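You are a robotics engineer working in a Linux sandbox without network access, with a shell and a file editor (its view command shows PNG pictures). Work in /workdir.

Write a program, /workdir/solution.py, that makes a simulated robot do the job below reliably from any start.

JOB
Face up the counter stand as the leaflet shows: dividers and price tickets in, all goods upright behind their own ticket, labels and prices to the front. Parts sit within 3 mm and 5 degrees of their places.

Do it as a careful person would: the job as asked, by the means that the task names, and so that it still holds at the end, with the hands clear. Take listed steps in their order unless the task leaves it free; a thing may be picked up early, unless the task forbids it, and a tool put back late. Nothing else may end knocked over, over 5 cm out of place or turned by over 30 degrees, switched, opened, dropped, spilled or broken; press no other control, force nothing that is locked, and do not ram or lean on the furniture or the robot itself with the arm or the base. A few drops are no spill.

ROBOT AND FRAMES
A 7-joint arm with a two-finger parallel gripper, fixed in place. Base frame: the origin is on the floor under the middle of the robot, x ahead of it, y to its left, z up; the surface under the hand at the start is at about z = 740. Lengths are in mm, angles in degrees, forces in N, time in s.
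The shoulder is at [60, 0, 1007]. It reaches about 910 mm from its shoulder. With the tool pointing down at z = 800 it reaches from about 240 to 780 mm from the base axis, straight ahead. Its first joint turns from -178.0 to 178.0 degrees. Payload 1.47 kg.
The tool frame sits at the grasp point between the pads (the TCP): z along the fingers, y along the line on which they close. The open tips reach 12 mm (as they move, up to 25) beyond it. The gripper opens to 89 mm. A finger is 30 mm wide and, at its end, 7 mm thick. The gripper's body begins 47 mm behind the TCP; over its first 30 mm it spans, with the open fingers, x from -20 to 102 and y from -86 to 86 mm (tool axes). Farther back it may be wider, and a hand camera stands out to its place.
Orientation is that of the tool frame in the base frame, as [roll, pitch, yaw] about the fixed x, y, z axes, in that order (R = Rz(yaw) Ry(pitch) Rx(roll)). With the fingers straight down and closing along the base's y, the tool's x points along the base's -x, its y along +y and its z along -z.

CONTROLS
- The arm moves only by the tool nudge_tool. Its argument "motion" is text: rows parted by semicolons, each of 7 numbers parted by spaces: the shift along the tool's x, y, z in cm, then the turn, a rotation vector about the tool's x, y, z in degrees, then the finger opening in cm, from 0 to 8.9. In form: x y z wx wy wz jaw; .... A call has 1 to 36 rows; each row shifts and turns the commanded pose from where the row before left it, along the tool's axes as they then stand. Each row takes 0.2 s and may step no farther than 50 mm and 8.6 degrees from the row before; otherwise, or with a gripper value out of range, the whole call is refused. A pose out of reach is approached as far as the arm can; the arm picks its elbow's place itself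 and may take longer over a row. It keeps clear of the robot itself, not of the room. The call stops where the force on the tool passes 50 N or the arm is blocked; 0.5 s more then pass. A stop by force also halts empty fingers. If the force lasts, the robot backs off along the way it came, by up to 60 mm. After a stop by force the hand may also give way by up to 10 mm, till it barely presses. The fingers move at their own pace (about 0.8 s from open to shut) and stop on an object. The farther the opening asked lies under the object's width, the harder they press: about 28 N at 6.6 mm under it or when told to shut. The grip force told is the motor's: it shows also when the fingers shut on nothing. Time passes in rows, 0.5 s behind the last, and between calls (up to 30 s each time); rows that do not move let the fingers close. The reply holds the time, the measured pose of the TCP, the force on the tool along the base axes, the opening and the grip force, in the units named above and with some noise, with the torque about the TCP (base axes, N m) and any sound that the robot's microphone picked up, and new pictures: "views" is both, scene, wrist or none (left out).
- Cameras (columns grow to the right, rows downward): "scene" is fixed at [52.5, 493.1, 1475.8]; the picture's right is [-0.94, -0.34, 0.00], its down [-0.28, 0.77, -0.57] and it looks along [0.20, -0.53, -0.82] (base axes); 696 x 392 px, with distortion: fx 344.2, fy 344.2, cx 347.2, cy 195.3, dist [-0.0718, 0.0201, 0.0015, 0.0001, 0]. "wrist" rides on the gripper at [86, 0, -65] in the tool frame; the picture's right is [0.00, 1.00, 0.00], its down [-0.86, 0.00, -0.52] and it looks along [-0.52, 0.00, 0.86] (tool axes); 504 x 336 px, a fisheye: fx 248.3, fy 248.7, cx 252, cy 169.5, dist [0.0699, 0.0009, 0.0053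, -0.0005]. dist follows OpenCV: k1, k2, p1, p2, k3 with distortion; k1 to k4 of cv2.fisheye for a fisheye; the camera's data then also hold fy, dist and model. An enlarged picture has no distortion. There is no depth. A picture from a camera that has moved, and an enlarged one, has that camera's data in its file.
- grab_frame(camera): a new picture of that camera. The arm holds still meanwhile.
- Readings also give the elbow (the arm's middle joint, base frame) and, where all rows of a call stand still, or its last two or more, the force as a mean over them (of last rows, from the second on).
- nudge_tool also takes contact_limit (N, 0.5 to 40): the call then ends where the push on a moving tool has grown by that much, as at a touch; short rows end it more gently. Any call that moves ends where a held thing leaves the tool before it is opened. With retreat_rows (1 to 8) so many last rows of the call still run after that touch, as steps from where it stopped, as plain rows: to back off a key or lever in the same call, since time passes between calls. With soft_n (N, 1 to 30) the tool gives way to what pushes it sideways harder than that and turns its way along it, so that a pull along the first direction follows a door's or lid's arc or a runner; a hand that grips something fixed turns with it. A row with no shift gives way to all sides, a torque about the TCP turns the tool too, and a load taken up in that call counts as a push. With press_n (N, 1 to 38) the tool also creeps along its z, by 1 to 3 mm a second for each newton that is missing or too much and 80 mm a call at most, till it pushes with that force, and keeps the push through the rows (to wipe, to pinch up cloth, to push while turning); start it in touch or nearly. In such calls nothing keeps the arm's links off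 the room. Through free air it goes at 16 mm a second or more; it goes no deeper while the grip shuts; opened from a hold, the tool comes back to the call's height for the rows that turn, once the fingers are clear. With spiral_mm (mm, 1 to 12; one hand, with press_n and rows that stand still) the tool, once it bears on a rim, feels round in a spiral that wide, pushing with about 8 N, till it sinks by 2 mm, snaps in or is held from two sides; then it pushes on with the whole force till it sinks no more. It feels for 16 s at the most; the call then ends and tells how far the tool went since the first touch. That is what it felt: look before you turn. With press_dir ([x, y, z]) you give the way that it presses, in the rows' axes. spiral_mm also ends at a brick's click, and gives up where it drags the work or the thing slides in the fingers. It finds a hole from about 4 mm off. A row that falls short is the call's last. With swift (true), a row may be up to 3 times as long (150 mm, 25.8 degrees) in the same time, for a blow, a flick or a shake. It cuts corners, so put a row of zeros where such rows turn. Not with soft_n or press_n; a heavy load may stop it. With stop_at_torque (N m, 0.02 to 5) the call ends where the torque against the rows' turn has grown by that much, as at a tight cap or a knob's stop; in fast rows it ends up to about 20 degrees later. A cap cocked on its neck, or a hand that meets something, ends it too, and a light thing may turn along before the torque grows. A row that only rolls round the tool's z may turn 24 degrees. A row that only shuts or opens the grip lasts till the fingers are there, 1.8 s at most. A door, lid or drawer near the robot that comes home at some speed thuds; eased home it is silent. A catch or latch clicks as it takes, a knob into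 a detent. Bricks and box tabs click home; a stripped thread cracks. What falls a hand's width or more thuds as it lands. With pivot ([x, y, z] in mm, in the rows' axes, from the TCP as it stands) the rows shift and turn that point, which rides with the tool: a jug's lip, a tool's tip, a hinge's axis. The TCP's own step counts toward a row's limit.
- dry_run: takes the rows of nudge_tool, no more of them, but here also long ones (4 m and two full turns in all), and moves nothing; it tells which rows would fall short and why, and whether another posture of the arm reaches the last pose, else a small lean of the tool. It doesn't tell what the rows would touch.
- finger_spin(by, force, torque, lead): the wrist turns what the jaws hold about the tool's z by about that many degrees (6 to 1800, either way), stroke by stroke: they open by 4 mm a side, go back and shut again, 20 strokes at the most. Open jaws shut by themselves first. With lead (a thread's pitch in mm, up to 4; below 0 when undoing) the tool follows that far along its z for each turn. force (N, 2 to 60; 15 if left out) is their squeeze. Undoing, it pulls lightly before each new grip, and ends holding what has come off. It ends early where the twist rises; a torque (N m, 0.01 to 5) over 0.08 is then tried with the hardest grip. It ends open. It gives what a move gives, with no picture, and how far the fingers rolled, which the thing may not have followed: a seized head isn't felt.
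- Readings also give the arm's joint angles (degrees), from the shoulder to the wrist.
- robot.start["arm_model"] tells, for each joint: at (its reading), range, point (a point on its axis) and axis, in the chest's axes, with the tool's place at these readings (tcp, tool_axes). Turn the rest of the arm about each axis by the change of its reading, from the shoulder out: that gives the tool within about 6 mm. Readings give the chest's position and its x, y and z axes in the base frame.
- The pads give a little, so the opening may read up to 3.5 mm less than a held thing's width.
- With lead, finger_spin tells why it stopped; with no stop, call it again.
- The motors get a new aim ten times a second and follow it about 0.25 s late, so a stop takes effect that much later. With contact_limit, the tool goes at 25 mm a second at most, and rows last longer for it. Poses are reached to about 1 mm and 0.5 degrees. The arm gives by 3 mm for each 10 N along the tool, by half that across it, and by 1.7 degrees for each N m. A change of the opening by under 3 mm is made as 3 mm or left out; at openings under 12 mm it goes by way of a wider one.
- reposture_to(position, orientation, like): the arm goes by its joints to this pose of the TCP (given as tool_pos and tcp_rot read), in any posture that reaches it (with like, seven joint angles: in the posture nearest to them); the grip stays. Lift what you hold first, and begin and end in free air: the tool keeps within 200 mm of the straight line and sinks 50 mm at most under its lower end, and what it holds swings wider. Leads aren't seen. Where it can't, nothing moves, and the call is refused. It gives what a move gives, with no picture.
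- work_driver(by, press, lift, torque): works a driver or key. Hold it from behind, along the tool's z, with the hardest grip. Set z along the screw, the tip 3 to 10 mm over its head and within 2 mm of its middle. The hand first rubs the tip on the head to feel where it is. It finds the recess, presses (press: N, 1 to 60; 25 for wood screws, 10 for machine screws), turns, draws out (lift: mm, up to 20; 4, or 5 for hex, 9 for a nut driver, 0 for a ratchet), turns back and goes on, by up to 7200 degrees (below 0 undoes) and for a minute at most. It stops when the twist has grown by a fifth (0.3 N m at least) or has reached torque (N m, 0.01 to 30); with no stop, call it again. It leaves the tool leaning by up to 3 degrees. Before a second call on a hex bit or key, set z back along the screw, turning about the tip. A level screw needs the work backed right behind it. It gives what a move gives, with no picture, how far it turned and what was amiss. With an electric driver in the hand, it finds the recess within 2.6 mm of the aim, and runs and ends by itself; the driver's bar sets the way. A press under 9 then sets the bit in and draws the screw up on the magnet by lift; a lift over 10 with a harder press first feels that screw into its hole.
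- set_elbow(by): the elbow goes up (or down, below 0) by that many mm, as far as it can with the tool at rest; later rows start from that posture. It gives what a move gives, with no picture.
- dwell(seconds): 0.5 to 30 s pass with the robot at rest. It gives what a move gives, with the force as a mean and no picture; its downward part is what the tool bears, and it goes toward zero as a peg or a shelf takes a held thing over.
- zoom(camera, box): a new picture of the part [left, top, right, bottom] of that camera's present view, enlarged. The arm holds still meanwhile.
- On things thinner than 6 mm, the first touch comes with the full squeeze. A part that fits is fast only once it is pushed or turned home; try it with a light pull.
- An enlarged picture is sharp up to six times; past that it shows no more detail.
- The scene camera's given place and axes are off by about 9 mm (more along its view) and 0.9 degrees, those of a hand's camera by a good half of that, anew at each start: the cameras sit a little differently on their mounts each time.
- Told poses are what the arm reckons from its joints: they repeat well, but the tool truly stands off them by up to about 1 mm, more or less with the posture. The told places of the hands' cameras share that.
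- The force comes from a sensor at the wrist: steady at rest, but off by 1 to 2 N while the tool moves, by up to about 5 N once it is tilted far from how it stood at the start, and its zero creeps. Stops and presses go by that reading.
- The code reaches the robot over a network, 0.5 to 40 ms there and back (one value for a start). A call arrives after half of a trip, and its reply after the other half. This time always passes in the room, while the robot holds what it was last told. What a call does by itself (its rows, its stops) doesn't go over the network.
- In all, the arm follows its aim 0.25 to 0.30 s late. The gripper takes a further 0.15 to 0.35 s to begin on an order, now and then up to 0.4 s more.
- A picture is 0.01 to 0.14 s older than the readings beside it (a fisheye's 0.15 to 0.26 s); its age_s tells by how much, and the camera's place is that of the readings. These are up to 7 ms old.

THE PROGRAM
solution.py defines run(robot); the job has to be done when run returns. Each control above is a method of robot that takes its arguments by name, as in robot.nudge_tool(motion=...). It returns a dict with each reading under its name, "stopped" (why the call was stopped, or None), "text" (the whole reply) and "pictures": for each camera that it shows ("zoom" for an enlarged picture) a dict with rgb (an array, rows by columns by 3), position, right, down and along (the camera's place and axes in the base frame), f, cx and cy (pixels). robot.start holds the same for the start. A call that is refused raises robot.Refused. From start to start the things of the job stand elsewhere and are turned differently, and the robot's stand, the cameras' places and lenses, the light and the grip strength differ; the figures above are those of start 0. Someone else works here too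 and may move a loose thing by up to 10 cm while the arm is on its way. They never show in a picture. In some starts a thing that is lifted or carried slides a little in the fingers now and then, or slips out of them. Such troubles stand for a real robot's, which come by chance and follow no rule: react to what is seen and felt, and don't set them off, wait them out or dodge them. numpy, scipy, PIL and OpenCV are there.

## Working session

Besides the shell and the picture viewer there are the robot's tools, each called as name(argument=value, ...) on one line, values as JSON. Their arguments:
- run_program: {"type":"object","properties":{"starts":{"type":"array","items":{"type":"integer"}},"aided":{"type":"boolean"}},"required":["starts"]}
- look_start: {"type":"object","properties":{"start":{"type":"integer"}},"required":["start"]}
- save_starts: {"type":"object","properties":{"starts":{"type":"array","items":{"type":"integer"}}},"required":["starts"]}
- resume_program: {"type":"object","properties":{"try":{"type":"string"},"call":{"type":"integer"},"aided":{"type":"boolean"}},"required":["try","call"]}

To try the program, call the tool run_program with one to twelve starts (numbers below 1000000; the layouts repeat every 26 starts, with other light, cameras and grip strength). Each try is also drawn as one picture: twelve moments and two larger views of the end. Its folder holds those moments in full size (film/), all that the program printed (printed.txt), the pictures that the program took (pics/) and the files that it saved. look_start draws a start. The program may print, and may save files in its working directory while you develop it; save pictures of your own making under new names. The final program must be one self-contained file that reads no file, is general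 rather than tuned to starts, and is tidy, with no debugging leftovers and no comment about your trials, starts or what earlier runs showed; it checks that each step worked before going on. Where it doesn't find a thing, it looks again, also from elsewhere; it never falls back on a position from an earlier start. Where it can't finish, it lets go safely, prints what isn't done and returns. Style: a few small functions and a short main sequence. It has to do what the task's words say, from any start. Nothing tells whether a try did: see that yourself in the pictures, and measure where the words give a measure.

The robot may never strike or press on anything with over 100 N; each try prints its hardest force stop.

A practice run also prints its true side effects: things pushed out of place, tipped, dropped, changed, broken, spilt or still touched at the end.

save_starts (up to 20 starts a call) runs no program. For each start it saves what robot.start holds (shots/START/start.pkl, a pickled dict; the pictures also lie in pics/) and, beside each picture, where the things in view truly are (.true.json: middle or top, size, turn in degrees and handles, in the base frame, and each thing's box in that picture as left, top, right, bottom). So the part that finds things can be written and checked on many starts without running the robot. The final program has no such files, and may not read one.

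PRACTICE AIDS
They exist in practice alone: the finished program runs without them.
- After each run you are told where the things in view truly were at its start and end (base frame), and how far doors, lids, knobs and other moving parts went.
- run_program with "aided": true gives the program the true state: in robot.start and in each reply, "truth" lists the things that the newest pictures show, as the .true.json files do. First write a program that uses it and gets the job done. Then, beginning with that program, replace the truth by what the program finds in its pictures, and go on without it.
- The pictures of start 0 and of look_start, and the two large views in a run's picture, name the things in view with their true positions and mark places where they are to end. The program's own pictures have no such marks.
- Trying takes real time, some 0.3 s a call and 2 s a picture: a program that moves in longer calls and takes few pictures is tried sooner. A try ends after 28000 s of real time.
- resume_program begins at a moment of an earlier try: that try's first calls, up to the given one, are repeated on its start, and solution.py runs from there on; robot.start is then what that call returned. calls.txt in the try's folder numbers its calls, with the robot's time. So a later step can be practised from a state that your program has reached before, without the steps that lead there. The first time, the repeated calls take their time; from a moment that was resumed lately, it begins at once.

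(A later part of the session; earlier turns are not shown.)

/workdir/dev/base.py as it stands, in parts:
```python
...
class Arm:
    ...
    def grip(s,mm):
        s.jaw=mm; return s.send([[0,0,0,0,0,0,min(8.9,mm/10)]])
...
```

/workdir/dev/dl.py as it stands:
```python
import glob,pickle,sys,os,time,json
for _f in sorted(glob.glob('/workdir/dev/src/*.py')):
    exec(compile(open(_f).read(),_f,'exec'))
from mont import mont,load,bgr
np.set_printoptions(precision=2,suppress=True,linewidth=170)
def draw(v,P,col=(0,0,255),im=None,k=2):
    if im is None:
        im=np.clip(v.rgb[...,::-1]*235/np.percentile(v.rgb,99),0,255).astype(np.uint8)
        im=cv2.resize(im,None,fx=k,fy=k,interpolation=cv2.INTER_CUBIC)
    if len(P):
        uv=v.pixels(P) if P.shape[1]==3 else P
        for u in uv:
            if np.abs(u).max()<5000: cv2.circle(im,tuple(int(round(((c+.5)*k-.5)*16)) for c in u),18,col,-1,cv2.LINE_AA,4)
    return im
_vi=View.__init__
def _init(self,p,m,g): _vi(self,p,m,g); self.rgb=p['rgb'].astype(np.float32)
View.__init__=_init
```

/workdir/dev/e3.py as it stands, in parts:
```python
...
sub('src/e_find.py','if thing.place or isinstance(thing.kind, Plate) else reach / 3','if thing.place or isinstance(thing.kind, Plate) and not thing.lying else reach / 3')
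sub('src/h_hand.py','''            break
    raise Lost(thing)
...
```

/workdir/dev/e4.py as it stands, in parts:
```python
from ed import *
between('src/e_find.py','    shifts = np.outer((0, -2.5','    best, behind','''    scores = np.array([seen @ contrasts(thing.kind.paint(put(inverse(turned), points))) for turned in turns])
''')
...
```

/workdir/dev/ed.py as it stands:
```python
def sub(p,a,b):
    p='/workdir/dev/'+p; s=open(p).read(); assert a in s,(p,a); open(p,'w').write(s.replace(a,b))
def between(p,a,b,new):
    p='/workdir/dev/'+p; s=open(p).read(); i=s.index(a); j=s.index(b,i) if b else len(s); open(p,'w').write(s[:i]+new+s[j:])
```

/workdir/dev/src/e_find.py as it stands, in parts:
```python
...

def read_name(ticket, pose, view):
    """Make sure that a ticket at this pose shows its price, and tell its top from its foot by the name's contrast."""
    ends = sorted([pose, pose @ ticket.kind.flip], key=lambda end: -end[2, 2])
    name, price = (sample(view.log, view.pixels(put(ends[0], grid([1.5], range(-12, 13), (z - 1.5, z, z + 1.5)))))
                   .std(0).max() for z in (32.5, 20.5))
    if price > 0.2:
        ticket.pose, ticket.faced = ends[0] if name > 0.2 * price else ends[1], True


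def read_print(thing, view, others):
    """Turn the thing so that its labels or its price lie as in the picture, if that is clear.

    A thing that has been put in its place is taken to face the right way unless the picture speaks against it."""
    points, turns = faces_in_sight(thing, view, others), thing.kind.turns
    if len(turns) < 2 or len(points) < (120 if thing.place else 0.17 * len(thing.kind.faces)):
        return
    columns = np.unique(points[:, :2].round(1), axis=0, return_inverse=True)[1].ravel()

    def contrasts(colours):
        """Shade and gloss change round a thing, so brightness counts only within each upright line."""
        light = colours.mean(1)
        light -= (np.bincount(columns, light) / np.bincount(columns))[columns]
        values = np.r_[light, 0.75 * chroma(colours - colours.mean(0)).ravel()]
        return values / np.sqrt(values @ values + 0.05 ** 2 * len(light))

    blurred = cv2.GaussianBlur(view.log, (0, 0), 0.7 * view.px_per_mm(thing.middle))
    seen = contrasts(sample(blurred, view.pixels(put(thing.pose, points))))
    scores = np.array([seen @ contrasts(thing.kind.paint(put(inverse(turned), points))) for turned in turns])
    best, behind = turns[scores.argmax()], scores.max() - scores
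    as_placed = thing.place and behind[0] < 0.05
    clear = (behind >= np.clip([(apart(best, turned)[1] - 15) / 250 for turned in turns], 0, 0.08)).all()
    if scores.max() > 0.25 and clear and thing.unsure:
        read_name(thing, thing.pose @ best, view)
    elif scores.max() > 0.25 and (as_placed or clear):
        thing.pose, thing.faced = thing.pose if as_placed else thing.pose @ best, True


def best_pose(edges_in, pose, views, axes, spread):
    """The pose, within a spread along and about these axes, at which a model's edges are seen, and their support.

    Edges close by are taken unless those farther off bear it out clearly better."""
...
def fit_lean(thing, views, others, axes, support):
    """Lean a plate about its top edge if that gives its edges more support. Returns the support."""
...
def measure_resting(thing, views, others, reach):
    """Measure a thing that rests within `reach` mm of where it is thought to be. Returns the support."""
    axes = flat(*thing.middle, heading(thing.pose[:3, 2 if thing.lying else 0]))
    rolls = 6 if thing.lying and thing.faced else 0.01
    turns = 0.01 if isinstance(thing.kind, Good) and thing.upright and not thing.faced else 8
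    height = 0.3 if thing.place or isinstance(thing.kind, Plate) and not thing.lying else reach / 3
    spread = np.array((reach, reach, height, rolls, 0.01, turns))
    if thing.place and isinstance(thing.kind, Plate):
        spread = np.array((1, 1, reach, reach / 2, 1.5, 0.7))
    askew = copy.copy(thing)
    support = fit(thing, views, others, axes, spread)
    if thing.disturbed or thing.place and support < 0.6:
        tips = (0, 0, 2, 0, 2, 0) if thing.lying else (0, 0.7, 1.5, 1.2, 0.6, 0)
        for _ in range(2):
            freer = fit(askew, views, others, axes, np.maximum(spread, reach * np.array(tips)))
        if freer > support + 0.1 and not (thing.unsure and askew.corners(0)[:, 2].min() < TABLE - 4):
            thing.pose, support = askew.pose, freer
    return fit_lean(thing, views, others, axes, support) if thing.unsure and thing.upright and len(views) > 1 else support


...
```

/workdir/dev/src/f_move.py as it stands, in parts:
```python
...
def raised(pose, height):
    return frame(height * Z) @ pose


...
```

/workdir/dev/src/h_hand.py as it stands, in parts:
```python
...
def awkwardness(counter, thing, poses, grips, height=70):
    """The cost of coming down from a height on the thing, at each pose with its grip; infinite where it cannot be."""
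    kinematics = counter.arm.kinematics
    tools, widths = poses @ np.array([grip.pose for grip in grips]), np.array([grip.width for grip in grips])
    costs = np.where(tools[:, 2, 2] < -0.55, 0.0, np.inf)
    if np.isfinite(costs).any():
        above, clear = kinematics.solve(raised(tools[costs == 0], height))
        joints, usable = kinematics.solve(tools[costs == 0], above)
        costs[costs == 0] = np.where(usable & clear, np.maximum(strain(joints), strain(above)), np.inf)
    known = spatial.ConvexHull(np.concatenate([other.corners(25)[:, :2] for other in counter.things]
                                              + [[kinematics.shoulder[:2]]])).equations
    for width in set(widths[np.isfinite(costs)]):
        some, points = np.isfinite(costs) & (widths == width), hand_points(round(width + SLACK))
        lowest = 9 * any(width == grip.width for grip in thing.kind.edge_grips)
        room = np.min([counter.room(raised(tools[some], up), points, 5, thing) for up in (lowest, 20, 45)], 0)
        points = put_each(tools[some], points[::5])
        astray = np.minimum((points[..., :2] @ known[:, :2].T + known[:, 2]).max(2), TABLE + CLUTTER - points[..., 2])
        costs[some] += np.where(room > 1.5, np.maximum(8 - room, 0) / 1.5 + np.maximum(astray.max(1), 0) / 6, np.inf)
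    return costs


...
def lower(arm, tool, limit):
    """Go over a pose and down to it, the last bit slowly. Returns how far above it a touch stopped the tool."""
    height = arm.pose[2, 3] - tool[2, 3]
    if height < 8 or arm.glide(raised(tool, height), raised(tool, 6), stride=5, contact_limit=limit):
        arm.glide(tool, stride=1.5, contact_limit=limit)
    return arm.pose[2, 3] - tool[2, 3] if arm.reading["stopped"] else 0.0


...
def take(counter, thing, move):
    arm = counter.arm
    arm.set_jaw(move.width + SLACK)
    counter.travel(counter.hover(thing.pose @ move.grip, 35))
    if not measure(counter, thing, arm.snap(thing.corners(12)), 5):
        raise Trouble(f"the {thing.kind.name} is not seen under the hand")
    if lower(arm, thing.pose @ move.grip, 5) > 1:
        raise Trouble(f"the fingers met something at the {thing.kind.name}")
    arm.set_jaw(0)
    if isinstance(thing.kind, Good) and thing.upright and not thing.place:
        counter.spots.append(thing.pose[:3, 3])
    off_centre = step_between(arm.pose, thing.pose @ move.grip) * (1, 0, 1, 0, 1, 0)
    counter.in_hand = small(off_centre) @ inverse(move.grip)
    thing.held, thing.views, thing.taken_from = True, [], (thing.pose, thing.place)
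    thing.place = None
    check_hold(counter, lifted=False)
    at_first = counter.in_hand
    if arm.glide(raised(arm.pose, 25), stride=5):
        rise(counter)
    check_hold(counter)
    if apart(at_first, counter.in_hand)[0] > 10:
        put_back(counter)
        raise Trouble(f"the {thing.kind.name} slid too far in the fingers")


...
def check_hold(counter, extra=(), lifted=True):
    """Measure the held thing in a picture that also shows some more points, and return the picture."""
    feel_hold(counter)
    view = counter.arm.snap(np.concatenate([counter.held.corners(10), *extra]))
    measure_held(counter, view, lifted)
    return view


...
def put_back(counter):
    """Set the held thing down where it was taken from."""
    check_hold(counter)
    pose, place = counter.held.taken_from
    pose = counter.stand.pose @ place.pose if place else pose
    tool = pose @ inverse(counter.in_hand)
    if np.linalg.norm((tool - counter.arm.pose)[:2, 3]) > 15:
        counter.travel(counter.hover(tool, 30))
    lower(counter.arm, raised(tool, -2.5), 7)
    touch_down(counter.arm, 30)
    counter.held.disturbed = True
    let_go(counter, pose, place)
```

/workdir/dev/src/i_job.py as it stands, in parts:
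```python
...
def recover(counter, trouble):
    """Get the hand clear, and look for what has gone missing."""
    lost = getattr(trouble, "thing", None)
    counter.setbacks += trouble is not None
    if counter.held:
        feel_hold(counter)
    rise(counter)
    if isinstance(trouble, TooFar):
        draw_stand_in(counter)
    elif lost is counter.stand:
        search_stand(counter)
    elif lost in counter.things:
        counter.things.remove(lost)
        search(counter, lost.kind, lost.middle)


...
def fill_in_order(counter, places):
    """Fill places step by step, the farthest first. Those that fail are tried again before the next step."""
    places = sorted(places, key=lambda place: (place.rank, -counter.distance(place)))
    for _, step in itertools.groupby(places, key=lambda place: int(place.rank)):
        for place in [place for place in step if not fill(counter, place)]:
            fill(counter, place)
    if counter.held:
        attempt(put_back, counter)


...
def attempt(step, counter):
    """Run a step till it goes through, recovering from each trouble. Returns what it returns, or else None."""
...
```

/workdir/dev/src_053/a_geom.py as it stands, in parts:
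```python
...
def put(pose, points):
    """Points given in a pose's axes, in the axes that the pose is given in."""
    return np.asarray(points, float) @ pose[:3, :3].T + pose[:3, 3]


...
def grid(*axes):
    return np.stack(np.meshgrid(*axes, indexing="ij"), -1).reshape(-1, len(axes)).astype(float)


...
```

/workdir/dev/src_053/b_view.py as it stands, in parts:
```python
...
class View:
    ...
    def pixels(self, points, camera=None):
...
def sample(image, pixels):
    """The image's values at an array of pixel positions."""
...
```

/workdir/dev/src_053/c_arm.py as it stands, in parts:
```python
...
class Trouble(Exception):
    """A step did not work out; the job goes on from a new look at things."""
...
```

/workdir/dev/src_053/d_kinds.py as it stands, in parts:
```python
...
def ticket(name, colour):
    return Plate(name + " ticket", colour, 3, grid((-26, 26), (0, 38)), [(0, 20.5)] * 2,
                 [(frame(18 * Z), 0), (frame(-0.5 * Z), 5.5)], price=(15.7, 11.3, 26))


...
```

```bash
cd /workdir/dev; python - <<'E'
from ed import *
between('src/e_find.py','def read_name','def read_print','''def lettering(view, pose, height):
    """How much fine contrast the picture shows across a ticket's front at this height."""
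    lines = put(pose, grid([1.5], np.linspace(-12, 12, 49), height + np.array((-1.5, 0, 1.5))))
    light = sample(view.log, view.pixels(lines)).mean(1).reshape(-1, 3)
    return np.std(ndimage.gaussian_filter1d(light, 1, 0) - ndimage.gaussian_filter1d(light, 5, 0))


def read_name(ticket, pose, view):
    """Make sure that a ticket at this pose shows its price, and tell its top from its foot by the name."""
    upper, other = sorted([pose, pose @ ticket.kind.flip], key=lambda end: -end[2, 2])
    name, price = lettering(view, upper, 32.5), lettering(view, upper, 20.5)
    if price > 0.1:
        ticket.pose, ticket.faced = upper if name > 0.17 * price else other, True


''')
sub('src/e_find.py','''    if scores.max() > 0.25 and clear and thing.unsure:
        read_name(thing, thing.pose @ best, view)
    elif scores.max() > 0.25 and (as_placed or clear):
        thing.pose, thing.faced = thing.pose if as_placed else thing.pose @ best, True
''','''    if scores.max() > 0.25 and (as_placed or clear):
        pose = thing.pose if as_placed else thing.pose @ best
        if thing.disturbed and isinstance(thing.kind, Ticket):
            read_name(thing, pose, view)
        else:
            thing.pose, thing.faced = pose, True
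''')
sub('src/e_find.py','''    return fit_lean(thing, views, others, axes, support) if thing.unsure and thing.upright and len(views) > 1 else support
''','''    if thing.unsure and thing.upright and len(views) > 1:
        return fit_lean(thing, views, others, axes, support)
    return support
''')
sub('src/h_hand.py','''    if lower(arm, thing.pose @ move.grip, 5) > 1:
        raise Trouble(f"the fingers met something at the {thing.kind.name}")
''','''    deeper = 2.5 * (thing.lying and isinstance(thing.kind, Ticket))  # The tips feel for what a flat ticket lies on.
    if lower(arm, raised(thing.pose @ move.grip, -deeper), 5) > 1 + 2 * deeper:
        raise Trouble(f"the fingers met something at the {thing.kind.name}")
''')
E
export OMP_NUM_THREADS=1 OPENBLAS_NUM_THREADS=1; awk 'length>120{print FILENAME": "FNR}' src/*.py; cat t_st.py | head -40; ls sv | head -50 | tr '\n' ' '; grep -n 'def test\|argv' t_wh.py t_ad.py
```

```text
from t_wh import *
G=find.__globals__
def white2(views):
    pixels=np.concatenate([v.log[:-40].reshape(-1,3) for v in views]); least=pixels.min(1)
    return chroma(np.median(pixels[least>=np.percentile(least,95)],0))
mode=sys.argv[1]
if mode=='b': STAND.colour=np.log([60.,115,86])
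for s in STARTS:
    L=sv(s); V=[View(L[i],np.eye(4),89) for i in range(2,6)]; pose=true_stand(L)
    w=white_of(V) if mode=='a' else white2(V)
    F=best_first(p for v in V for p in find(STAND,[v],w,[],18))
    print(s,w-white_of(V),' '.join(f'{m:.2f}'+('*' if apart(t.pose,pose)[0]<25 and apart(t.pose,pose)[1]<6 else '') for m,t in F[:6]),flush=True)
0.pkl 1.pkl 10.pkl 110.pkl 113.pkl 12.pkl 2.pkl 202.pkl 211.pkl 213.pkl 216.pkl 218.pkl 221.pkl 223.pkl 23.pkl 233.pkl 3.pkl 30.pkl 31.pkl 32.pkl 33.pkl 4.pkl 52.pkl 53.pkl 55.pkl 60.pkl 61.pkl 62.pkl 69.pkl 7.pkl 73.pkl 78.pkl 86.pkl 87.pkl 9.pkl 98.pkl t_ad.py:8:mode=sys.argv[1]
t_ad.py:10:for s in eval(sys.argv[2]):
```

```bash
cd /workdir/dev; python - <<'E'
from ed import *
sub('src/h_hand.py','''    tools, widths = poses @ np.array([grip.pose for grip in grips]), np.array([grip.width for grip in grips])
''','''    tools = poses @ np.reshape([grip.pose for grip in grips], (-1, 4, 4))
    widths = np.array([grip.width for grip in grips])
''')
sub('src/h_hand.py','''    """Set the held thing down where it was taken from."""
    check_hold(counter)
''','''    """Set the held thing, if there is one, down where it was taken from."""
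    if not counter.held:
        return
    check_hold(counter)
''')
sub('src/i_job.py','''    if counter.held:
        attempt(put_back, counter)
''','''    attempt(put_back, counter)
''')
E
rm -rf src_058; cp -r src src_058; sh mk.sh xu; cat sm.py | head -40
```

```text
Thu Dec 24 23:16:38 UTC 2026
# summary of a run's logs
import sys,glob,re
for f in sorted(glob.glob(f'/workdir/runs/{int(sys.argv[1]):03d}_*/log.txt')):
    print('==',f.split('/')[-2]); L=open(f).read().split('\n'); end=next((i for i,l in enumerate(L) if 'LOOK_OVER' in l),None)
    for l in L:
        if re.search(r'!!|STOP|SOUND|SEARCH|PUT_BACK|LOOK_OVER|SITS.*False|held False|EVAL',l): print(re.sub(r'; the commanded.*|the held thing ','',re.sub(r' +',' ',l))[:140])
```

run_program(starts=[272,273,274,275,276,277,278,279,280,281], aided=true)

```text
start 272: the program ran to its end; ended at 3745 s after 2471 calls; force stops 0; side effects: none; picture: runs/058_start272/film.png
truly, at the start (base frame, mm): counter stand middle [385.0, 504.0, 802.0], turned -28.0 degrees; lane divider middle [162.0, 395.0, 787.0], turned 45.0 degrees; lane divider middle [187.0, 421.0, 787.0], turned 45.0 degrees; lane divider middle [213.0, 446.0, 787.0], turned 45.0 degrees; soy sauce price ticket middle [344.0, 306.0, 764.0], turned -45.0 degrees; small soy sauce bottle middle [50.0, 615.0, 767.0], turned 45.0 degrees; small soy sauce bottle middle [566.0, 240.0, 819.0], turned 124.0 degrees; vinegar price ticket middle [250.0, 316.0, 764.0], turned -45.0 degrees; small vinegar bottle middle [117.0, 689.0, 819.0], turned -120.0 degrees; small vinegar bottle middle [490.0, 175.0, 767.0], turned -136.0 degrees; sugar price ticket middle [302.0, 264.0, 764.0], turned -45.0 degrees; small sugar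 jar middle [176.0, 630.0, 795.0], turned 15.0 degrees; small sugar jar middle [508.0, 301.0, 795.0], turned 174.0 degrees; salt price ticket middle [292.0, 359.0, 764.0], turned -45.0 degrees; small salt jar middle [57.0, 749.0, 795.0], turned 85.0 degrees; small salt jar middle [612.0, 163.0, 795.0], turned -76.0 degrees
truly, at the end (base frame, mm): counter stand middle [385.0, 504.0, 802.0], turned -28.0 degrees; lane divider middle [328.0, 541.0, 794.0], turned -28.0 degrees; lane divider middle [389.0, 509.0, 794.0], turned -28.0 degrees; lane divider middle [448.0, 476.0, 794.0], turned -28.0 degrees; soy sauce price ticket middle [261.0, 487.0, 765.0], turned -28.0 degrees; small soy sauce bottle middle [282.0, 527.0, 827.0], turned -30.0 degrees; small soy sauce bottle middle [315.0, 587.0, 872.0], turned -27.0 degrees; vinegar price ticket middle [321.0, 455.0, 765.0], turned -28.0 degrees; small vinegar bottle middle [377.0, 556.0, 872.0], turned -28.0 degrees; small vinegar bottle middle [343.0, 496.0, 827.0], turned -28.0 degrees; sugar price ticket middle [381.0, 423.0, 765.0], turned -28.0 degrees; small sugar jar middle [401.0, 462.0, 806.0], turned -28.0 degrees; small sugar jar middle [435.0, 525.0, 848.0], turned -30.0 degrees; salt price ticket middle [402.0, 463.0, 753.0], turned 24.0 degrees; small salt jar middle [463.0, 431.0, 803.0], turned -30.0 degrees; small salt jar middle [494.0, 492.0, 848.0], turned -27.0 degrees
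salt ticket: a move was stopped: the held thing left the tool; the commanded pose is now the measured one
salt ticket: the salt ticket is not where it was
salt ticket: the salt ticket is not where it was
salt ticket: the salt ticket is not where it was
salt ticket: the salt ticket is not where it was
salt ticket: the salt ticket is not where it was
salt ticket: the salt ticket is not where it was
salt ticket: the salt ticket is not where it was
salt ticket: the salt ticket is not where it was
salt ticket: the salt ticket is not where it was
salt ticket: the salt ticket is not where it was
salt ticket: the salt ticket is not where it was
salt ticket: the salt ticket is not where it was
salt ticket: the salt ticket is not where it was
salt ticket: the salt ticket is not where it was
salt ticket: the salt ticket is not where it was
salt ticket: the salt ticket is not where it was
salt ticket: the salt ticket is not where it was
salt ticket: the salt ticket is not where it was
salt ticket: the salt ticket is not where it was
salt ticket: the salt ticket is not where it was
salt ticket: the salt ticket is not where it was
salt ticket: the salt ticket is not where it was
salt ticket: the salt ticket is not where it was
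salt ticket: the salt ticket is not where it was
salt ticket: the salt ticket is not where it was
salt ticket: the salt ticket is not where it was
salt ticket: the salt ticket is not where it was
salt ticket: the salt ticket is not where it was
salt ticket: no salt ticket was found
salt ticket: no salt ticket was found
salt ticket: no salt ticket was found
salt ticket: no salt ticket was found
Not done: salt ticket
EVAL worst 82.6 mm 90.0 deg; salt ticket 82.6/90, back vinegar bottle 2.7/0, front vinegar bottle 2.3/0, front sugar jar 2.9/0

start 273: the program ran to its end; ended at 1391 s after 855 calls; force stops 0; side effects: none; picture: runs/058_start273/film.png
truly, at the start (base frame, mm): counter stand middle [333.0, 480.0, 802.0], turned -44.0 degrees; lane divider middle [122.0, 362.0, 787.0], turned 47.0 degrees; lane divider middle [146.0, 389.0, 787.0], turned 47.0 degrees; lane divider middle [171.0, 415.0, 787.0], turned 47.0 degrees; soy sauce price ticket middle [307.0, 279.0, 764.0], turned -43.0 degrees; small soy sauce bottle middle [14.0, 580.0, 767.0], turned 45.0 degrees; small soy sauce bottle middle [527.0, 209.0, 819.0], turned 125.0 degrees; vinegar price ticket middle [212.0, 286.0, 764.0], turned -43.0 degrees; small vinegar bottle middle [81.0, 654.0, 819.0], turned -120.0 degrees; small vinegar bottle middle [453.0, 141.0, 767.0], turned -135.0 degrees; sugar price ticket middle [266.0, 236.0, 764.0], turned -43.0 degrees; small sugar jar middle [141.0, 595.0, 795.0], turned 15.0 degrees; small sugar jar middle [467.0, 268.0, 795.0], turned 175.0 degrees; salt price ticket middle [253.0, 330.0, 764.0], turned -43.0 degrees; small salt jar middle [22.0, 713.0, 795.0], turned 85.0 degrees; small salt jar middle [607.0, 146.0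, 795.0], turned -81.0 degrees
truly, at the end (base frame, mm): counter stand middle [333.0, 480.0, 802.0], turned -44.0 degrees; lane divider middle [385.0, 437.0, 794.0], turned -45.0 degrees; lane divider middle [337.0, 484.0, 794.0], turned -44.0 degrees; lane divider middle [288.0, 532.0, 794.0], turned -44.0 degrees; soy sauce price ticket middle [208.0, 499.0, 765.0], turned -45.0 degrees; small soy sauce bottle middle [241.0, 533.0, 827.0], turned -45.0 degrees; small soy sauce bottle middle [290.0, 581.0, 872.0], turned -44.0 degrees; vinegar price ticket middle [257.0, 451.0, 765.0], turned -44.0 degrees; small vinegar bottle middle [337.0, 533.0, 872.0], turned -43.0 degrees; small vinegar bottle middle [289.0, 483.0, 827.0], turned -43.0 degrees; sugar price ticket middle [306.0, 404.0, 765.0], turned -45.0 degrees; small sugar jar middle [337.0, 436.0, 803.0], turned -47.0 degrees; small sugar jar middle [386.0, 486.0, 848.0], turned -43.0 degrees; salt price ticket middle [354.0, 357.0, 765.0], turned -45.0 degrees; small salt jar middle [387.0, 388.0, 803.0], turned -45.0 degrees; small salt jar middle [434.0, 440.0, 848.0], turned -46.0 degrees
back salt jar: a move was stopped: the held thing left the tool; the commanded pose is now the measured one
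back salt jar: the salt jar is not where it was
The stand is faced up.
EVAL worst 2.6 mm 2.6 deg; front soy sauce bottle 2.6/1

start 274: the program ran to its end; ended at 1245 s after 761 calls; force stops 0; side effects: none; picture: runs/058_start274/film.png
truly, at the start (base frame, mm): counter stand middle [344.0, 452.0, 802.0], turned -40.0 degrees; lane divider middle [123.0, 367.0, 787.0], turned 40.0 degrees; lane divider middle [151.0, 390.0, 787.0], turned 40.0 degrees; lane divider middle [178.0, 413.0, 787.0], turned 40.0 degrees; soy sauce price ticket middle [296.0, 262.0, 764.0], turned -50.0 degrees; small soy sauce bottle middle [14.0, 580.0, 767.0], turned 45.0 degrees; small soy sauce bottle middle [527.0, 209.0, 819.0], turned 125.0 degrees; vinegar price ticket middle [203.0, 280.0, 764.0], turned -50.0 degrees; small vinegar bottle middle [81.0, 654.0, 819.0], turned -120.0 degrees; small vinegar bottle middle [453.0, 141.0, 767.0], turned -135.0 degrees; sugar price ticket middle [250.0, 223.0, 764.0], turned -50.0 degrees; small sugar jar middle [141.0, 595.0, 795.0], turned 15.0 degrees; small sugar jar middle [467.0, 268.0, 795.0], turned 175.0 degrees; salt price ticket middle [249.0, 318.0, 764.0], turned -50.0 degrees; small salt jar middle [22.0, 713.0, 795.0], turned 85.0 degrees; small salt jar middle [586.0, 149.0, 795.0], turned -100.0 degrees
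truly, at the end (base frame, mm): counter stand middle [344.0, 452.0, 802.0], turned -40.0 degrees; lane divider middle [399.0, 412.0, 794.0], turned -40.0 degrees; lane divider middle [347.0, 456.0, 794.0], turned -40.0 degrees; lane divider middle [295.0, 500.0, 794.0], turned -40.0 degrees; soy sauce price ticket middle [219.0, 462.0, 765.0], turned -41.0 degrees; small soy sauce bottle middle [248.0, 495.0, 827.0], turned -41.0 degrees; small soy sauce bottle middle [292.0, 550.0, 872.0], turned -40.0 degrees; vinegar price ticket middle [270.0, 418.0, 765.0], turned -41.0 degrees; small vinegar bottle middle [346.0, 505.0, 872.0], turned -39.0 degrees; small vinegar bottle middle [299.0, 453.0, 827.0], turned -41.0 degrees; sugar price ticket middle [322.0, 373.0, 765.0], turned -41.0 degrees; small sugar jar middle [350.0, 406.0, 803.0], turned -40.0 degrees; small sugar jar middle [396.0, 461.0, 848.0], turned -41.0 degrees; salt price ticket middle [374.0, 329.0, 765.0], turned -41.0 degrees; small salt jar middle [403.0, 364.0, 803.0], turned -41.0 degrees; small salt jar middle [448.0, 418.0, 848.0], turned -40.0 degrees
The stand is faced up.
EVAL worst 2.2 mm 1.4 deg;

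start 275: the program ran to its end; ended at 1198 s after 741 calls; force stops 0; side effects: none; picture: runs/058_start275/film.png
truly, at the start (base frame, mm): counter stand middle [291.0, 481.0, 802.0], turned -45.0 degrees; lane divider middle [87.0, 398.0, 787.0], turned 41.0 degrees; lane divider middle [114.0, 422.0, 787.0], turned 41.0 degrees; lane divider middle [141.0, 446.0, 787.0], turned 41.0 degrees; soy sauce price ticket middle [263.0, 297.0, 764.0], turned -49.0 degrees; small soy sauce bottle middle [-21.0, 615.0, 767.0], turned 45.0 degrees; small soy sauce bottle middle [491.0, 244.0, 819.0], turned 125.0 degrees; vinegar price ticket middle [169.0, 313.0, 764.0], turned -49.0 degrees; small vinegar bottle middle [46.0, 689.0, 819.0], turned -120.0 degrees; small vinegar bottle middle [417.0, 177.0, 767.0], turned -135.0 degrees; sugar price ticket middle [218.0, 258.0, 764.0], turned -49.0 degrees; small sugar jar middle [105.0, 630.0, 795.0], turned 15.0 degrees; small sugar jar middle [432.0, 303.0, 795.0], turned 175.0 degrees; salt price ticket middle [214.0, 353.0, 764.0], turned -49.0 degrees; small salt jar middle [-13.0, 749.0, 795.0], turned 85.0 degrees; small salt jar middle [550.0, 158.0, 795.0], turned -101.0 degrees
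truly, at the end (base frame, mm): counter stand middle [291.0, 481.0, 802.0], turned -45.0 degrees; lane divider middle [343.0, 437.0, 794.0], turned -44.0 degrees; lane divider middle [295.0, 485.0, 794.0], turned -44.0 degrees; lane divider middle [247.0, 533.0, 794.0], turned -45.0 degrees; soy sauce price ticket middle [166.0, 501.0, 765.0], turned -45.0 degrees; small soy sauce bottle middle [199.0, 533.0, 827.0], turned -46.0 degrees; small soy sauce bottle middle [247.0, 582.0, 872.0], turned -44.0 degrees; vinegar price ticket middle [215.0, 453.0, 765.0], turned -44.0 degrees; small vinegar bottle middle [295.0, 534.0, 872.0], turned -45.0 degrees; small vinegar bottle middle [248.0, 485.0, 827.0], turned -46.0 degrees; sugar price ticket middle [263.0, 405.0, 765.0], turned -44.0 degrees; small sugar jar middle [295.0, 436.0, 803.0], turned -44.0 degrees; small sugar jar middle [344.0, 485.0, 848.0], turned -45.0 degrees; salt price ticket middle [311.0, 357.0, 765.0], turned -44.0 degrees; small salt jar middle [343.0, 389.0, 803.0], turned -46.0 degrees; small salt jar middle [393.0, 438.0, 848.0], turned -44.0 degrees
The stand is faced up.
EVAL worst 1.6 mm 1.1 deg;

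start 276: the program ran to its end; ended at 1604 s after 1035 calls; force stops 0; side effects: none; picture: runs/058_start276/film.png
truly, at the start (base frame, mm): counter stand middle [445.0, 492.0, 802.0], turned -49.0 degrees; lane divider middle [235.0, 418.0, 787.0], turned 43.0 degrees; lane divider middle [262.0, 443.0, 787.0], turned 43.0 degrees; lane divider middle [288.0, 467.0, 787.0], turned 43.0 degrees; soy sauce price ticket middle [415.0, 323.0, 764.0], turned -47.0 degrees; small soy sauce bottle middle [120.0, 615.0, 767.0], turned 45.0 degrees; small soy sauce bottle middle [633.0, 244.0, 819.0], turned 125.0 degrees; vinegar price ticket middle [320.0, 336.0, 764.0], turned -47.0 degrees; small vinegar bottle middle [187.0, 689.0, 819.0], turned -120.0 degrees; small vinegar bottle middle [559.0, 177.0, 767.0], turned -135.0 degrees; sugar price ticket middle [371.0, 282.0, 764.0], turned -47.0 degrees; small sugar jar middle [247.0, 630.0, 795.0], turned 15.0 degrees; small sugar jar middle [573.0, 303.0, 795.0], turned 175.0 degrees; salt price ticket middle [364.0, 377.0, 764.0], turned -47.0 degrees; small salt jar middle [128.0, 749.0, 795.0], turned 85.0 degrees; small salt jar middle [692.0, 185.0, 795.0], turned -100.0 degrees
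truly, at the end (base frame, mm): counter stand middle [445.0, 492.0, 802.0], turned -49.0 degrees; lane divider middle [493.0, 444.0, 794.0], turned -49.0 degrees; lane divider middle [449.0, 496.0, 794.0], turned -49.0 degrees; lane divider middle [405.0, 548.0, 794.0], turned -49.0 degrees; soy sauce price ticket middle [322.0, 521.0, 765.0], turned -49.0 degrees; small soy sauce bottle middle [357.0, 551.0, 827.0], turned -50.0 degrees; small soy sauce bottle middle [410.0, 596.0, 872.0], turned -51.0 degrees; vinegar price ticket middle [368.0, 471.0, 765.0], turned -49.0 degrees; small vinegar bottle middle [453.0, 545.0, 872.0], turned -51.0 degrees; small vinegar bottle middle [401.0, 500.0, 827.0], turned -50.0 degrees; sugar price ticket middle [411.0, 419.0, 765.0], turned -49.0 degrees; small sugar jar middle [445.0, 447.0, 803.0], turned -50.0 degrees; small sugar jar middle [498.0, 494.0, 848.0], turned -50.0 degrees; salt price ticket middle [455.0, 368.0, 765.0], turned -49.0 degrees; small salt jar middle [489.0, 397.0, 803.0], turned -50.0 degrees; small salt jar middle [543.0, 442.0, 848.0], turned -48.0 degrees
salt ticket: a move was stopped: stopped in row 11: the held thing left the tool; the commanded pose is now the measured one
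salt ticket: the salt ticket slipped out
salt ticket: the salt ticket is not where it was
salt ticket: the salt ticket slipped out
back soy sauce bottle: the soy sauce bottle met something on its way in
back soy sauce bottle: the soy sauce bottle met something on its way in
back soy sauce bottle: the soy sauce bottle met something on its way in
back soy sauce bottle: the soy sauce bottle met something on its way in
The stand is faced up.
EVAL worst 1.8 mm 1.6 deg;

start 277: the program ran to its end; ended at 1280 s after 798 calls; force stops 0; side effects: none; picture: runs/058_start277/film.png
truly, at the start (base frame, mm): counter stand middle [408.0, 505.0, 802.0], turned -41.0 degrees; lane divider middle [197.0, 431.0, 787.0], turned 45.0 degrees; lane divider middle [223.0, 456.0, 787.0], turned 45.0 degrees; lane divider middle [248.0, 482.0, 787.0], turned 45.0 degrees; soy sauce price ticket middle [380.0, 342.0, 764.0], turned -45.0 degrees; small soy sauce bottle middle [85.0, 651.0, 767.0], turned 45.0 degrees; small soy sauce bottle middle [598.0, 279.0, 819.0], turned 125.0 degrees; vinegar price ticket middle [285.0, 351.0, 764.0], turned -45.0 degrees; small vinegar bottle middle [152.0, 725.0, 819.0], turned -120.0 degrees; small vinegar bottle middle [523.0, 212.0, 767.0], turned -135.0 degrees; sugar price ticket middle [337.0, 299.0, 764.0], turned -45.0 degrees; small sugar jar middle [202.0, 655.0, 795.0], turned 91.0 degrees; small sugar jar middle [538.0, 339.0, 795.0], turned 175.0 degrees; salt price ticket middle [327.0, 394.0, 764.0], turned -45.0 degrees; small salt jar middle [93.0, 784.0, 795.0], turned 85.0 degrees; small salt jar middle [677.0, 237.0, 795.0], turned -138.0 degrees
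truly, at the end (base frame, mm): counter stand middle [408.0, 505.0, 802.0], turned -41.0 degrees; lane divider middle [463.0, 465.0, 794.0], turned -41.0 degrees; lane divider middle [412.0, 509.0, 794.0], turned -41.0 degrees; lane divider middle [361.0, 554.0, 794.0], turned -41.0 degrees; soy sauce price ticket middle [284.0, 517.0, 765.0], turned -42.0 degrees; small soy sauce bottle middle [313.0, 551.0, 827.0], turned -42.0 degrees; small soy sauce bottle middle [359.0, 604.0, 872.0], turned -41.0 degrees; vinegar price ticket middle [334.0, 472.0, 765.0], turned -41.0 degrees; small vinegar bottle middle [410.0, 559.0, 872.0], turned -42.0 degrees; small vinegar bottle middle [364.0, 506.0, 827.0], turned -40.0 degrees; sugar price ticket middle [385.0, 427.0, 765.0], turned -41.0 degrees; small sugar jar middle [415.0, 462.0, 803.0], turned -41.0 degrees; small sugar jar middle [461.0, 513.0, 848.0], turned -42.0 degrees; salt price ticket middle [436.0, 383.0, 765.0], turned -41.0 degrees; small salt jar middle [466.0, 416.0, 803.0], turned -41.0 degrees; small salt jar middle [512.0, 469.0, 848.0], turned -41.0 degrees
salt ticket: a move was stopped: stopped in row 9: the held thing left the tool; the commanded pose is now the measured one
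salt ticket: the salt ticket slipped out
The stand is faced up.
EVAL worst 1.4 mm 1.3 deg;

start 278: the program ran to its end; ended at 1213 s after 754 calls; force stops 0; side effects: none; picture: runs/058_start278/film.png
truly, at the start (base frame, mm): counter stand middle [306.0, 505.0, 802.0], turned -59.0 degrees; lane divider middle [92.0, 406.0, 787.0], turned 45.0 degrees; lane divider middle [117.0, 432.0, 787.0], turned 45.0 degrees; lane divider middle [143.0, 457.0, 787.0], turned 45.0 degrees; soy sauce price ticket middle [274.0, 317.0, 764.0], turned -45.0 degrees; small soy sauce bottle middle [-21.0, 615.0, 767.0], turned 45.0 degrees; small soy sauce bottle middle [491.0, 244.0, 819.0], turned 125.0 degrees; vinegar price ticket middle [179.0, 327.0, 764.0], turned -45.0 degrees; small vinegar bottle middle [46.0, 689.0, 819.0], turned -120.0 degrees; small vinegar bottle middle [417.0, 177.0, 767.0], turned -135.0 degrees; sugar price ticket middle [232.0, 274.0, 764.0], turned -45.0 degrees; small sugar jar middle [105.0, 630.0, 795.0], turned 15.0 degrees; small sugar jar middle [432.0, 303.0, 795.0], turned 175.0 degrees; salt price ticket middle [222.0, 369.0, 764.0], turned -45.0 degrees; small salt jar middle [-13.0, 749.0, 795.0], turned 85.0 degrees; small salt jar middle [561.0, 185.0, 795.0], turned -82.0 degrees
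truly, at the end (base frame, mm): counter stand middle [306.0, 505.0, 802.0], turned -59.0 degrees; lane divider middle [345.0, 449.0, 794.0], turned -60.0 degrees; lane divider middle [310.0, 508.0, 794.0], turned -59.0 degrees; lane divider middle [276.0, 567.0, 794.0], turned -60.0 degrees; soy sauce price ticket middle [190.0, 555.0, 765.0], turned -60.0 degrees; small soy sauce bottle middle [230.0, 579.0, 827.0], turned -57.0 degrees; small soy sauce bottle middle [289.0, 614.0, 872.0], turned -61.0 degrees; vinegar price ticket middle [225.0, 498.0, 765.0], turned -59.0 degrees; small vinegar bottle middle [325.0, 556.0, 872.0], turned -59.0 degrees; small vinegar bottle middle [265.0, 521.0, 827.0], turned -61.0 degrees; sugar price ticket middle [259.0, 439.0, 765.0], turned -59.0 degrees; small sugar jar middle [299.0, 461.0, 803.0], turned -60.0 degrees; small sugar jar middle [357.0, 497.0, 848.0], turned -61.0 degrees; salt price ticket middle [295.0, 380.0, 765.0], turned -59.0 degrees; small salt jar middle [334.0, 403.0, 803.0], turned -60.0 degrees; small salt jar middle [392.0, 438.0, 848.0], turned -58.0 degrees
vinegar ticket: the vinegar ticket met something on its way in
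The stand is faced up.
EVAL worst 1.9 mm 2.5 deg;

start 279: the program ran to its end; ended at 1322 s after 822 calls; force stops 0; side effects: none; picture: runs/058_start279/film.png
truly, at the start (base frame, mm): counter stand middle [322.0, 541.0, 802.0], turned -41.0 degrees; lane divider middle [126.0, 442.0, 787.0], turned 46.0 degrees; lane divider middle [151.0, 467.0, 787.0], turned 46.0 degrees; lane divider middle [176.0, 493.0, 787.0], turned 46.0 degrees; soy sauce price ticket middle [310.0, 356.0, 764.0], turned -44.0 degrees; small soy sauce bottle middle [14.0, 651.0, 767.0], turned 45.0 degrees; small soy sauce bottle middle [527.0, 279.0, 819.0], turned 125.0 degrees; vinegar price ticket middle [215.0, 364.0, 764.0], turned -44.0 degrees; small vinegar bottle middle [81.0, 725.0, 819.0], turned -120.0 degrees; small vinegar bottle middle [453.0, 212.0, 767.0], turned -135.0 degrees; sugar price ticket middle [268.0, 313.0, 764.0], turned -44.0 degrees; small sugar jar middle [141.0, 665.0, 795.0], turned 15.0 degrees; small sugar jar middle [467.0, 339.0, 795.0], turned 175.0 degrees; salt price ticket middle [256.0, 407.0, 764.0], turned -44.0 degrees; small salt jar middle [22.0, 784.0, 795.0], turned 85.0 degrees; small salt jar middle [630.0, 161.0, 791.0], turned 68.0 degrees
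truly, at the end (base frame, mm): counter stand middle [322.0, 541.0, 802.0], turned -41.0 degrees; lane divider middle [377.0, 501.0, 794.0], turned -41.0 degrees; lane divider middle [325.0, 545.0, 794.0], turned -41.0 degrees; lane divider middle [273.0, 589.0, 794.0], turned -41.0 degrees; soy sauce price ticket middle [195.0, 551.0, 765.0], turned -41.0 degrees; small soy sauce bottle middle [225.0, 586.0, 827.0], turned -41.0 degrees; small soy sauce bottle middle [272.0, 640.0, 872.0], turned -41.0 degrees; vinegar price ticket middle [248.0, 506.0, 765.0], turned -40.0 degrees; small vinegar bottle middle [323.0, 594.0, 872.0], turned -40.0 degrees; small vinegar bottle middle [277.0, 540.0, 827.0], turned -40.0 degrees; sugar price ticket middle [299.0, 463.0, 765.0], turned -41.0 degrees; small sugar jar middle [330.0, 496.0, 803.0], turned -40.0 degrees; small sugar jar middle [374.0, 549.0, 848.0], turned -41.0 degrees; salt price ticket middle [351.0, 418.0, 765.0], turned -40.0 degrees; small salt jar middle [380.0, 452.0, 803.0], turned -41.0 degrees; small salt jar middle [426.0, 506.0, 848.0], turned -41.0 degrees
The stand is faced up.
EVAL worst 1.7 mm 0.7 deg;

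start 280: the program ran to its end; ended at 1300 s after 794 calls; force stops 0; side effects: none; picture: runs/058_start280/film.png
truly, at the start (base frame, mm): counter stand middle [523.0, 41.0, 802.0], turned -103.0 degrees; lane divider middle [297.0, 129.0, 787.0], turned 1.0 degrees; lane divider middle [333.0, 129.0, 787.0], turned 1.0 degrees; lane divider middle [369.0, 130.0, 787.0], turned 1.0 degrees; soy sauce price ticket middle [365.0, -62.0, 764.0], turned -89.0 degrees; small soy sauce bottle middle [370.0, 350.0, 767.0], turned 0.0 degrees; small soy sauce bottle middle [470.0, -275.0, 819.0], turned 80.0 degrees; vinegar price ticket middle [304.0, 11.0, 764.0], turned -89.0 degrees; small vinegar bottle middle [470.0, 355.0, 819.0], turned -165.0 degrees; small vinegar bottle middle [370.0, -270.0, 767.0], turned -180.0 degrees; sugar price ticket middle [305.0, -63.0, 764.0], turned -89.0 degrees; small sugar jar middle [470.0, 271.0, 795.0], turned -30.0 degrees; small sugar jar middle [470.0, -191.0, 795.0], turned 130.0 degrees; salt price ticket middle [364.0, 12.0, 764.0], turned -89.0 degrees; small salt jar middle [470.0, 439.0, 795.0], turned 40.0 degrees; small salt jar middle [470.0, -359.0, 795.0], turned -145.0 degrees
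truly, at the end (base frame, mm): counter stand middle [523.0, 40.0, 802.0], turned -103.0 degrees; lane divider middle [513.0, -27.0, 794.0], turned -103.0 degrees; lane divider middle [529.0, 40.0, 794.0], turned -103.0 degrees; lane divider middle [545.0, 105.0, 794.0], turned -103.0 degrees; soy sauce price ticket middle [475.0, 156.0, 765.0], turned -104.0 degrees; small soy sauce bottle middle [520.0, 146.0, 827.0], turned -104.0 degrees; small soy sauce bottle middle [587.0, 130.0, 872.0], turned -104.0 degrees; vinegar price ticket middle [460.0, 90.0, 765.0], turned -104.0 degrees; small vinegar bottle middle [571.0, 64.0, 872.0], turned -101.0 degrees; small vinegar bottle middle [504.0, 80.0, 827.0], turned -103.0 degrees; sugar price ticket middle [444.0, 25.0, 765.0], turned -104.0 degrees; small sugar jar middle [488.0, 14.0, 803.0], turned -102.0 degrees; small sugar jar middle [555.0, -2.0, 848.0], turned -102.0 degrees; salt price ticket middle [428.0, -42.0, 765.0], turned -103.0 degrees; small salt jar middle [471.0, -52.0, 803.0], turned -103.0 degrees; small salt jar middle [540.0, -69.0, 848.0], turned -102.0 degrees
divider 3: the divider slid too far in the fingers
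back soy sauce bottle: the soy sauce bottle slid too far in the fingers
front salt jar: the salt jar slipped out
The stand is faced up.
EVAL worst 1.5 mm 2.5 deg;

start 281: the program ran to its end; ended at 1532 s after 946 calls; force stops 0; side effects: none; picture: runs/058_start281/film.png
truly, at the start (base frame, mm): counter stand middle [497.0, 541.0, 802.0], turned -44.0 degrees; lane divider middle [271.0, 435.0, 787.0], turned 48.0 degrees; lane divider middle [295.0, 461.0, 787.0], turned 48.0 degrees; lane divider middle [319.0, 488.0, 787.0], turned 48.0 degrees; soy sauce price ticket middle [457.0, 355.0, 764.0], turned -42.0 degrees; small soy sauce bottle middle [156.0, 651.0, 767.0], turned 45.0 degrees; small soy sauce bottle middle [668.0, 279.0, 819.0], turned 125.0 degrees; vinegar price ticket middle [362.0, 360.0, 764.0], turned -42.0 degrees; small vinegar bottle middle [223.0, 725.0, 819.0], turned -120.0 degrees; small vinegar bottle middle [594.0, 212.0, 767.0], turned -135.0 degrees; sugar price ticket middle [417.0, 310.0, 764.0], turned -42.0 degrees; small sugar jar middle [282.0, 665.0, 795.0], turned 15.0 degrees; small sugar jar middle [609.0, 339.0, 795.0], turned 175.0 degrees; salt price ticket middle [402.0, 405.0, 764.0], turned -42.0 degrees; small salt jar middle [163.0, 784.0, 795.0], turned 85.0 degrees; small salt jar middle [724.0, 239.0, 795.0], turned -52.0 degrees
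truly, at the end (base frame, mm): counter stand middle [497.0, 541.0, 802.0], turned -44.0 degrees; lane divider middle [549.0, 498.0, 794.0], turned -45.0 degrees; lane divider middle [500.0, 546.0, 794.0], turned -44.0 degrees; lane divider middle [452.0, 593.0, 794.0], turned -45.0 degrees; soy sauce price ticket middle [372.0, 560.0, 765.0], turned -45.0 degrees; small soy sauce bottle middle [404.0, 592.0, 827.0], turned -45.0 degrees; small soy sauce bottle middle [452.0, 642.0, 872.0], turned -48.0 degrees; vinegar price ticket middle [420.0, 513.0, 765.0], turned -45.0 degrees; small vinegar bottle middle [501.0, 595.0, 872.0], turned -42.0 degrees; small vinegar bottle middle [453.0, 544.0, 827.0], turned -45.0 degrees; sugar price ticket middle [469.0, 465.0, 765.0], turned -45.0 degrees; small sugar jar middle [500.0, 497.0, 803.0], turned -46.0 degrees; small sugar jar middle [550.0, 548.0, 848.0], turned -44.0 degrees; salt price ticket middle [518.0, 418.0, 765.0], turned -45.0 degrees; small salt jar middle [550.0, 451.0, 803.0], turned -45.0 degrees; small salt jar middle [598.0, 498.0, 848.0], turned -44.0 degrees
vinegar ticket: the vinegar ticket met something on its way in
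The stand is faced up.
EVAL worst 2.1 mm 3.6 deg; back soy sauce bottle 0.9/4
```

```bash
cd /workdir/dev; python sm.py 58 | grep -v 'SOUND' | awk '/start272/{skip=1;n=0} /start273/{skip=0} {if(skip){n++; if(n<12)print}else print}' | cut -c1-130 | head -70; cat t_bias.py
```

```text
== 058_start272
 296 #185 p42 STOP reposture_to left the tool
 296 #185 p42 !! leave a move was stopped: left the tool
 336 #210 p47 SEARCHED salt ticket [(array([401., 464., 754.]), np.False_)]
 352 #221 p49 !! plan the salt ticket is not where it was 
 401 #254 p54 SEARCHED salt ticket [(array([401., 464., 754.]), np.False_)]
 421 #268 p56 !! plan the salt ticket is not where it was 
 458 #292 p61 SEARCHED salt ticket [(array([401., 464., 753.]), np.False_)]
 470 #301 p63 !! plan the salt ticket is not where it was 
 508 #324 p68 SEARCHED salt ticket [(array([401., 464., 754.]), np.False_)]
 520 #332 p70 !! plan the salt ticket is not where it was 
== 058_start273
 617 #386 p81 SITS back sugar jar False [-0.4 -1.1 -0. 0. -0. 3.5]
 709 #442 p93 STOP reposture_to left the tool
 709 #442 p93 !! leave a move was stopped: left the tool
 752 #468 p98 SEARCHED salt jar [(array([ 22., 715., 792.]), np.True_), (array([513., 430., 791.]), np.True_)]
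 1366 #841 p170 PUT_BACK None
 1391 #855 p172 LOOK_OVER []
 1391 #855 p172 EVAL worst 2.6 mm 2.6 deg; front soy sauce bottle 2.6/1
== 058_start274
 1220 #747 p152 PUT_BACK None
 1245 #761 p154 LOOK_OVER []
 1245 #761 p154 EVAL worst 2.2 mm 1.4 deg; 
== 058_start275
 1174 #727 p152 PUT_BACK None
 1198 #741 p154 LOOK_OVER []
 1198 #741 p154 EVAL worst 1.6 mm 1.1 deg; 
== 058_start276
 474 #314 p69 STOP nudge_tool stopped in row 11: left the tool
 474 #314 p69 !! leave a move was stopped: stopped in row 11: left the tool
 491 #327 p71 !! inspect the salt ticket is not where it was 0.24 0.28 0.40
 533 #355 p76 SEARCHED salt ticket [(array([381., 384., 757.]), np.False_)]
 571 #379 p80 STOP nudge_tool stopped in row 4: left the tool
 572 #380 p80 !! take the salt ticket slipped out 0.73
 924 #612 p128 SITS back soy sauce bottle False [-0.3 -0.1 2.6 2. -0.1 -1.4]
 969 #641 p135 SITS back soy sauce bottle False [-1.8 -0.2 3.1 1.9 -0.1 -2.4]
 1015 #671 p142 SITS back soy sauce bottle False [-0.4 2.1 3.1 1.3 0.1 -5.1]
 1046 #690 p147 !! leave the soy sauce bottle met something on its way in 
 1059 #698 p149 !! leave the soy sauce bottle met something on its way in 
 1072 #706 p151 !! leave the soy sauce bottle met something on its way in 
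 1084 #714 p153 !! leave the soy sauce bottle met something on its way in 
 1096 #720 p154 PUT_BACK None
 1580 #1021 p212 PUT_BACK None
 1604 #1035 p214 LOOK_OVER []
 1604 #1035 p214 EVAL worst 1.8 mm 1.6 deg; 
== 058_start277
 437 #280 p60 STOP nudge_tool stopped in row 9: left the tool
 437 #280 p60 !! leave a move was stopped: stopped in row 9: left the tool
 1254 #784 p159 PUT_BACK None
 1280 #798 p161 LOOK_OVER []
 1280 #798 p161 EVAL worst 1.4 mm 1.3 deg; 
== 058_start278
 422 #259 p53 !! leave the vinegar ticket met something on its way in 
 1205 #748 p154 PUT_BACK None
 1213 #754 p156 LOOK_OVER []
 1213 #754 p156 EVAL worst 1.9 mm 2.5 deg; 
== 058_start279
 1297 #807 p162 PUT_BACK None
 1322 #821 p164 LOOK_OVER []
 1322 #821 p164 EVAL worst 1.7 mm 0.7 deg; 
== 058_start280
 255 #149 p34 PUT_BACK None
 255 #149 p34 !! take the divider slid too far in the fingers 
 730 #456 p100 PUT_BACK None
 730 #456 p100 !! take the soy sauce bottle slid too far in the fingers 
 952 #589 p127 STOP nudge_tool stopped in row 6: left the tool
 954 #590 p127 !! take the salt jar slipped out 0.81
 1284 #781 p163 PUT_BACK None
 1291 #786 p165 SITS front sugar jar False [-0.5 0.1 -0.1 0. -0. 4.4]
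 1294 #789 p167 SITS back vinegar bottle False [ 0.5 0.3 0.1 0. -0. 5.4]
from dl import *
rows={}
for f in sorted(sum([glob.glob(f'/workdir/runs/{int(r):03d}_*/log.pkl') for r in sys.argv[1:]],[])):
    L=pickle.load(open(f,'rb'))
    if len(L)<50: continue
    T=L[-1]['truth']; S=next(t for t in T if 'stand' in t['name']); best=None
    for dy in np.arange(-.5,.51,.05):
        P=flat(*S['centre'][:2],740,S['yaw']+dy); R=[]
        for pl in PLACES:
            C=np.concatenate([s.hull.points for s in pl.kind.solids]); g=put(P@pl.pose,(C.min(0)+C.max(0))/2)
            t=min([t for t in T if all(x in t['name'] for x in pl.kind.name.split())],key=lambda t:np.linalg.norm(g-t['centre']))
            R.append([*((t['centre']-g)@P[:3,:3]),wrap(t['yaw']-S['yaw']-dy)])
        R=np.array(R); c=(np.minimum(np.abs(R[:7,:2]),3)**2).sum()
        if best is None or c<best[0]: best=c,R
    R=best[1]; rows[f.split('/')[-2]]=R
    print(f.split('/')[-2],'plates',R[:7,:2].mean(0),'back',R[7:11,:2].mean(0),'front',R[11:,:2].mean(0),'yaw',R[7:,3].round())
A=np.array(list(rows.values())); A[:,:,:2]-=(A[:,:7,:2].mean(1)-A[:,:7,:2].mean((0,1)))[:,None]*0.0
for k,pl in enumerate(PLACES): print(f'{pl.name:24s}',A[:,k].mean(0),A[:,k].std(0))
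```

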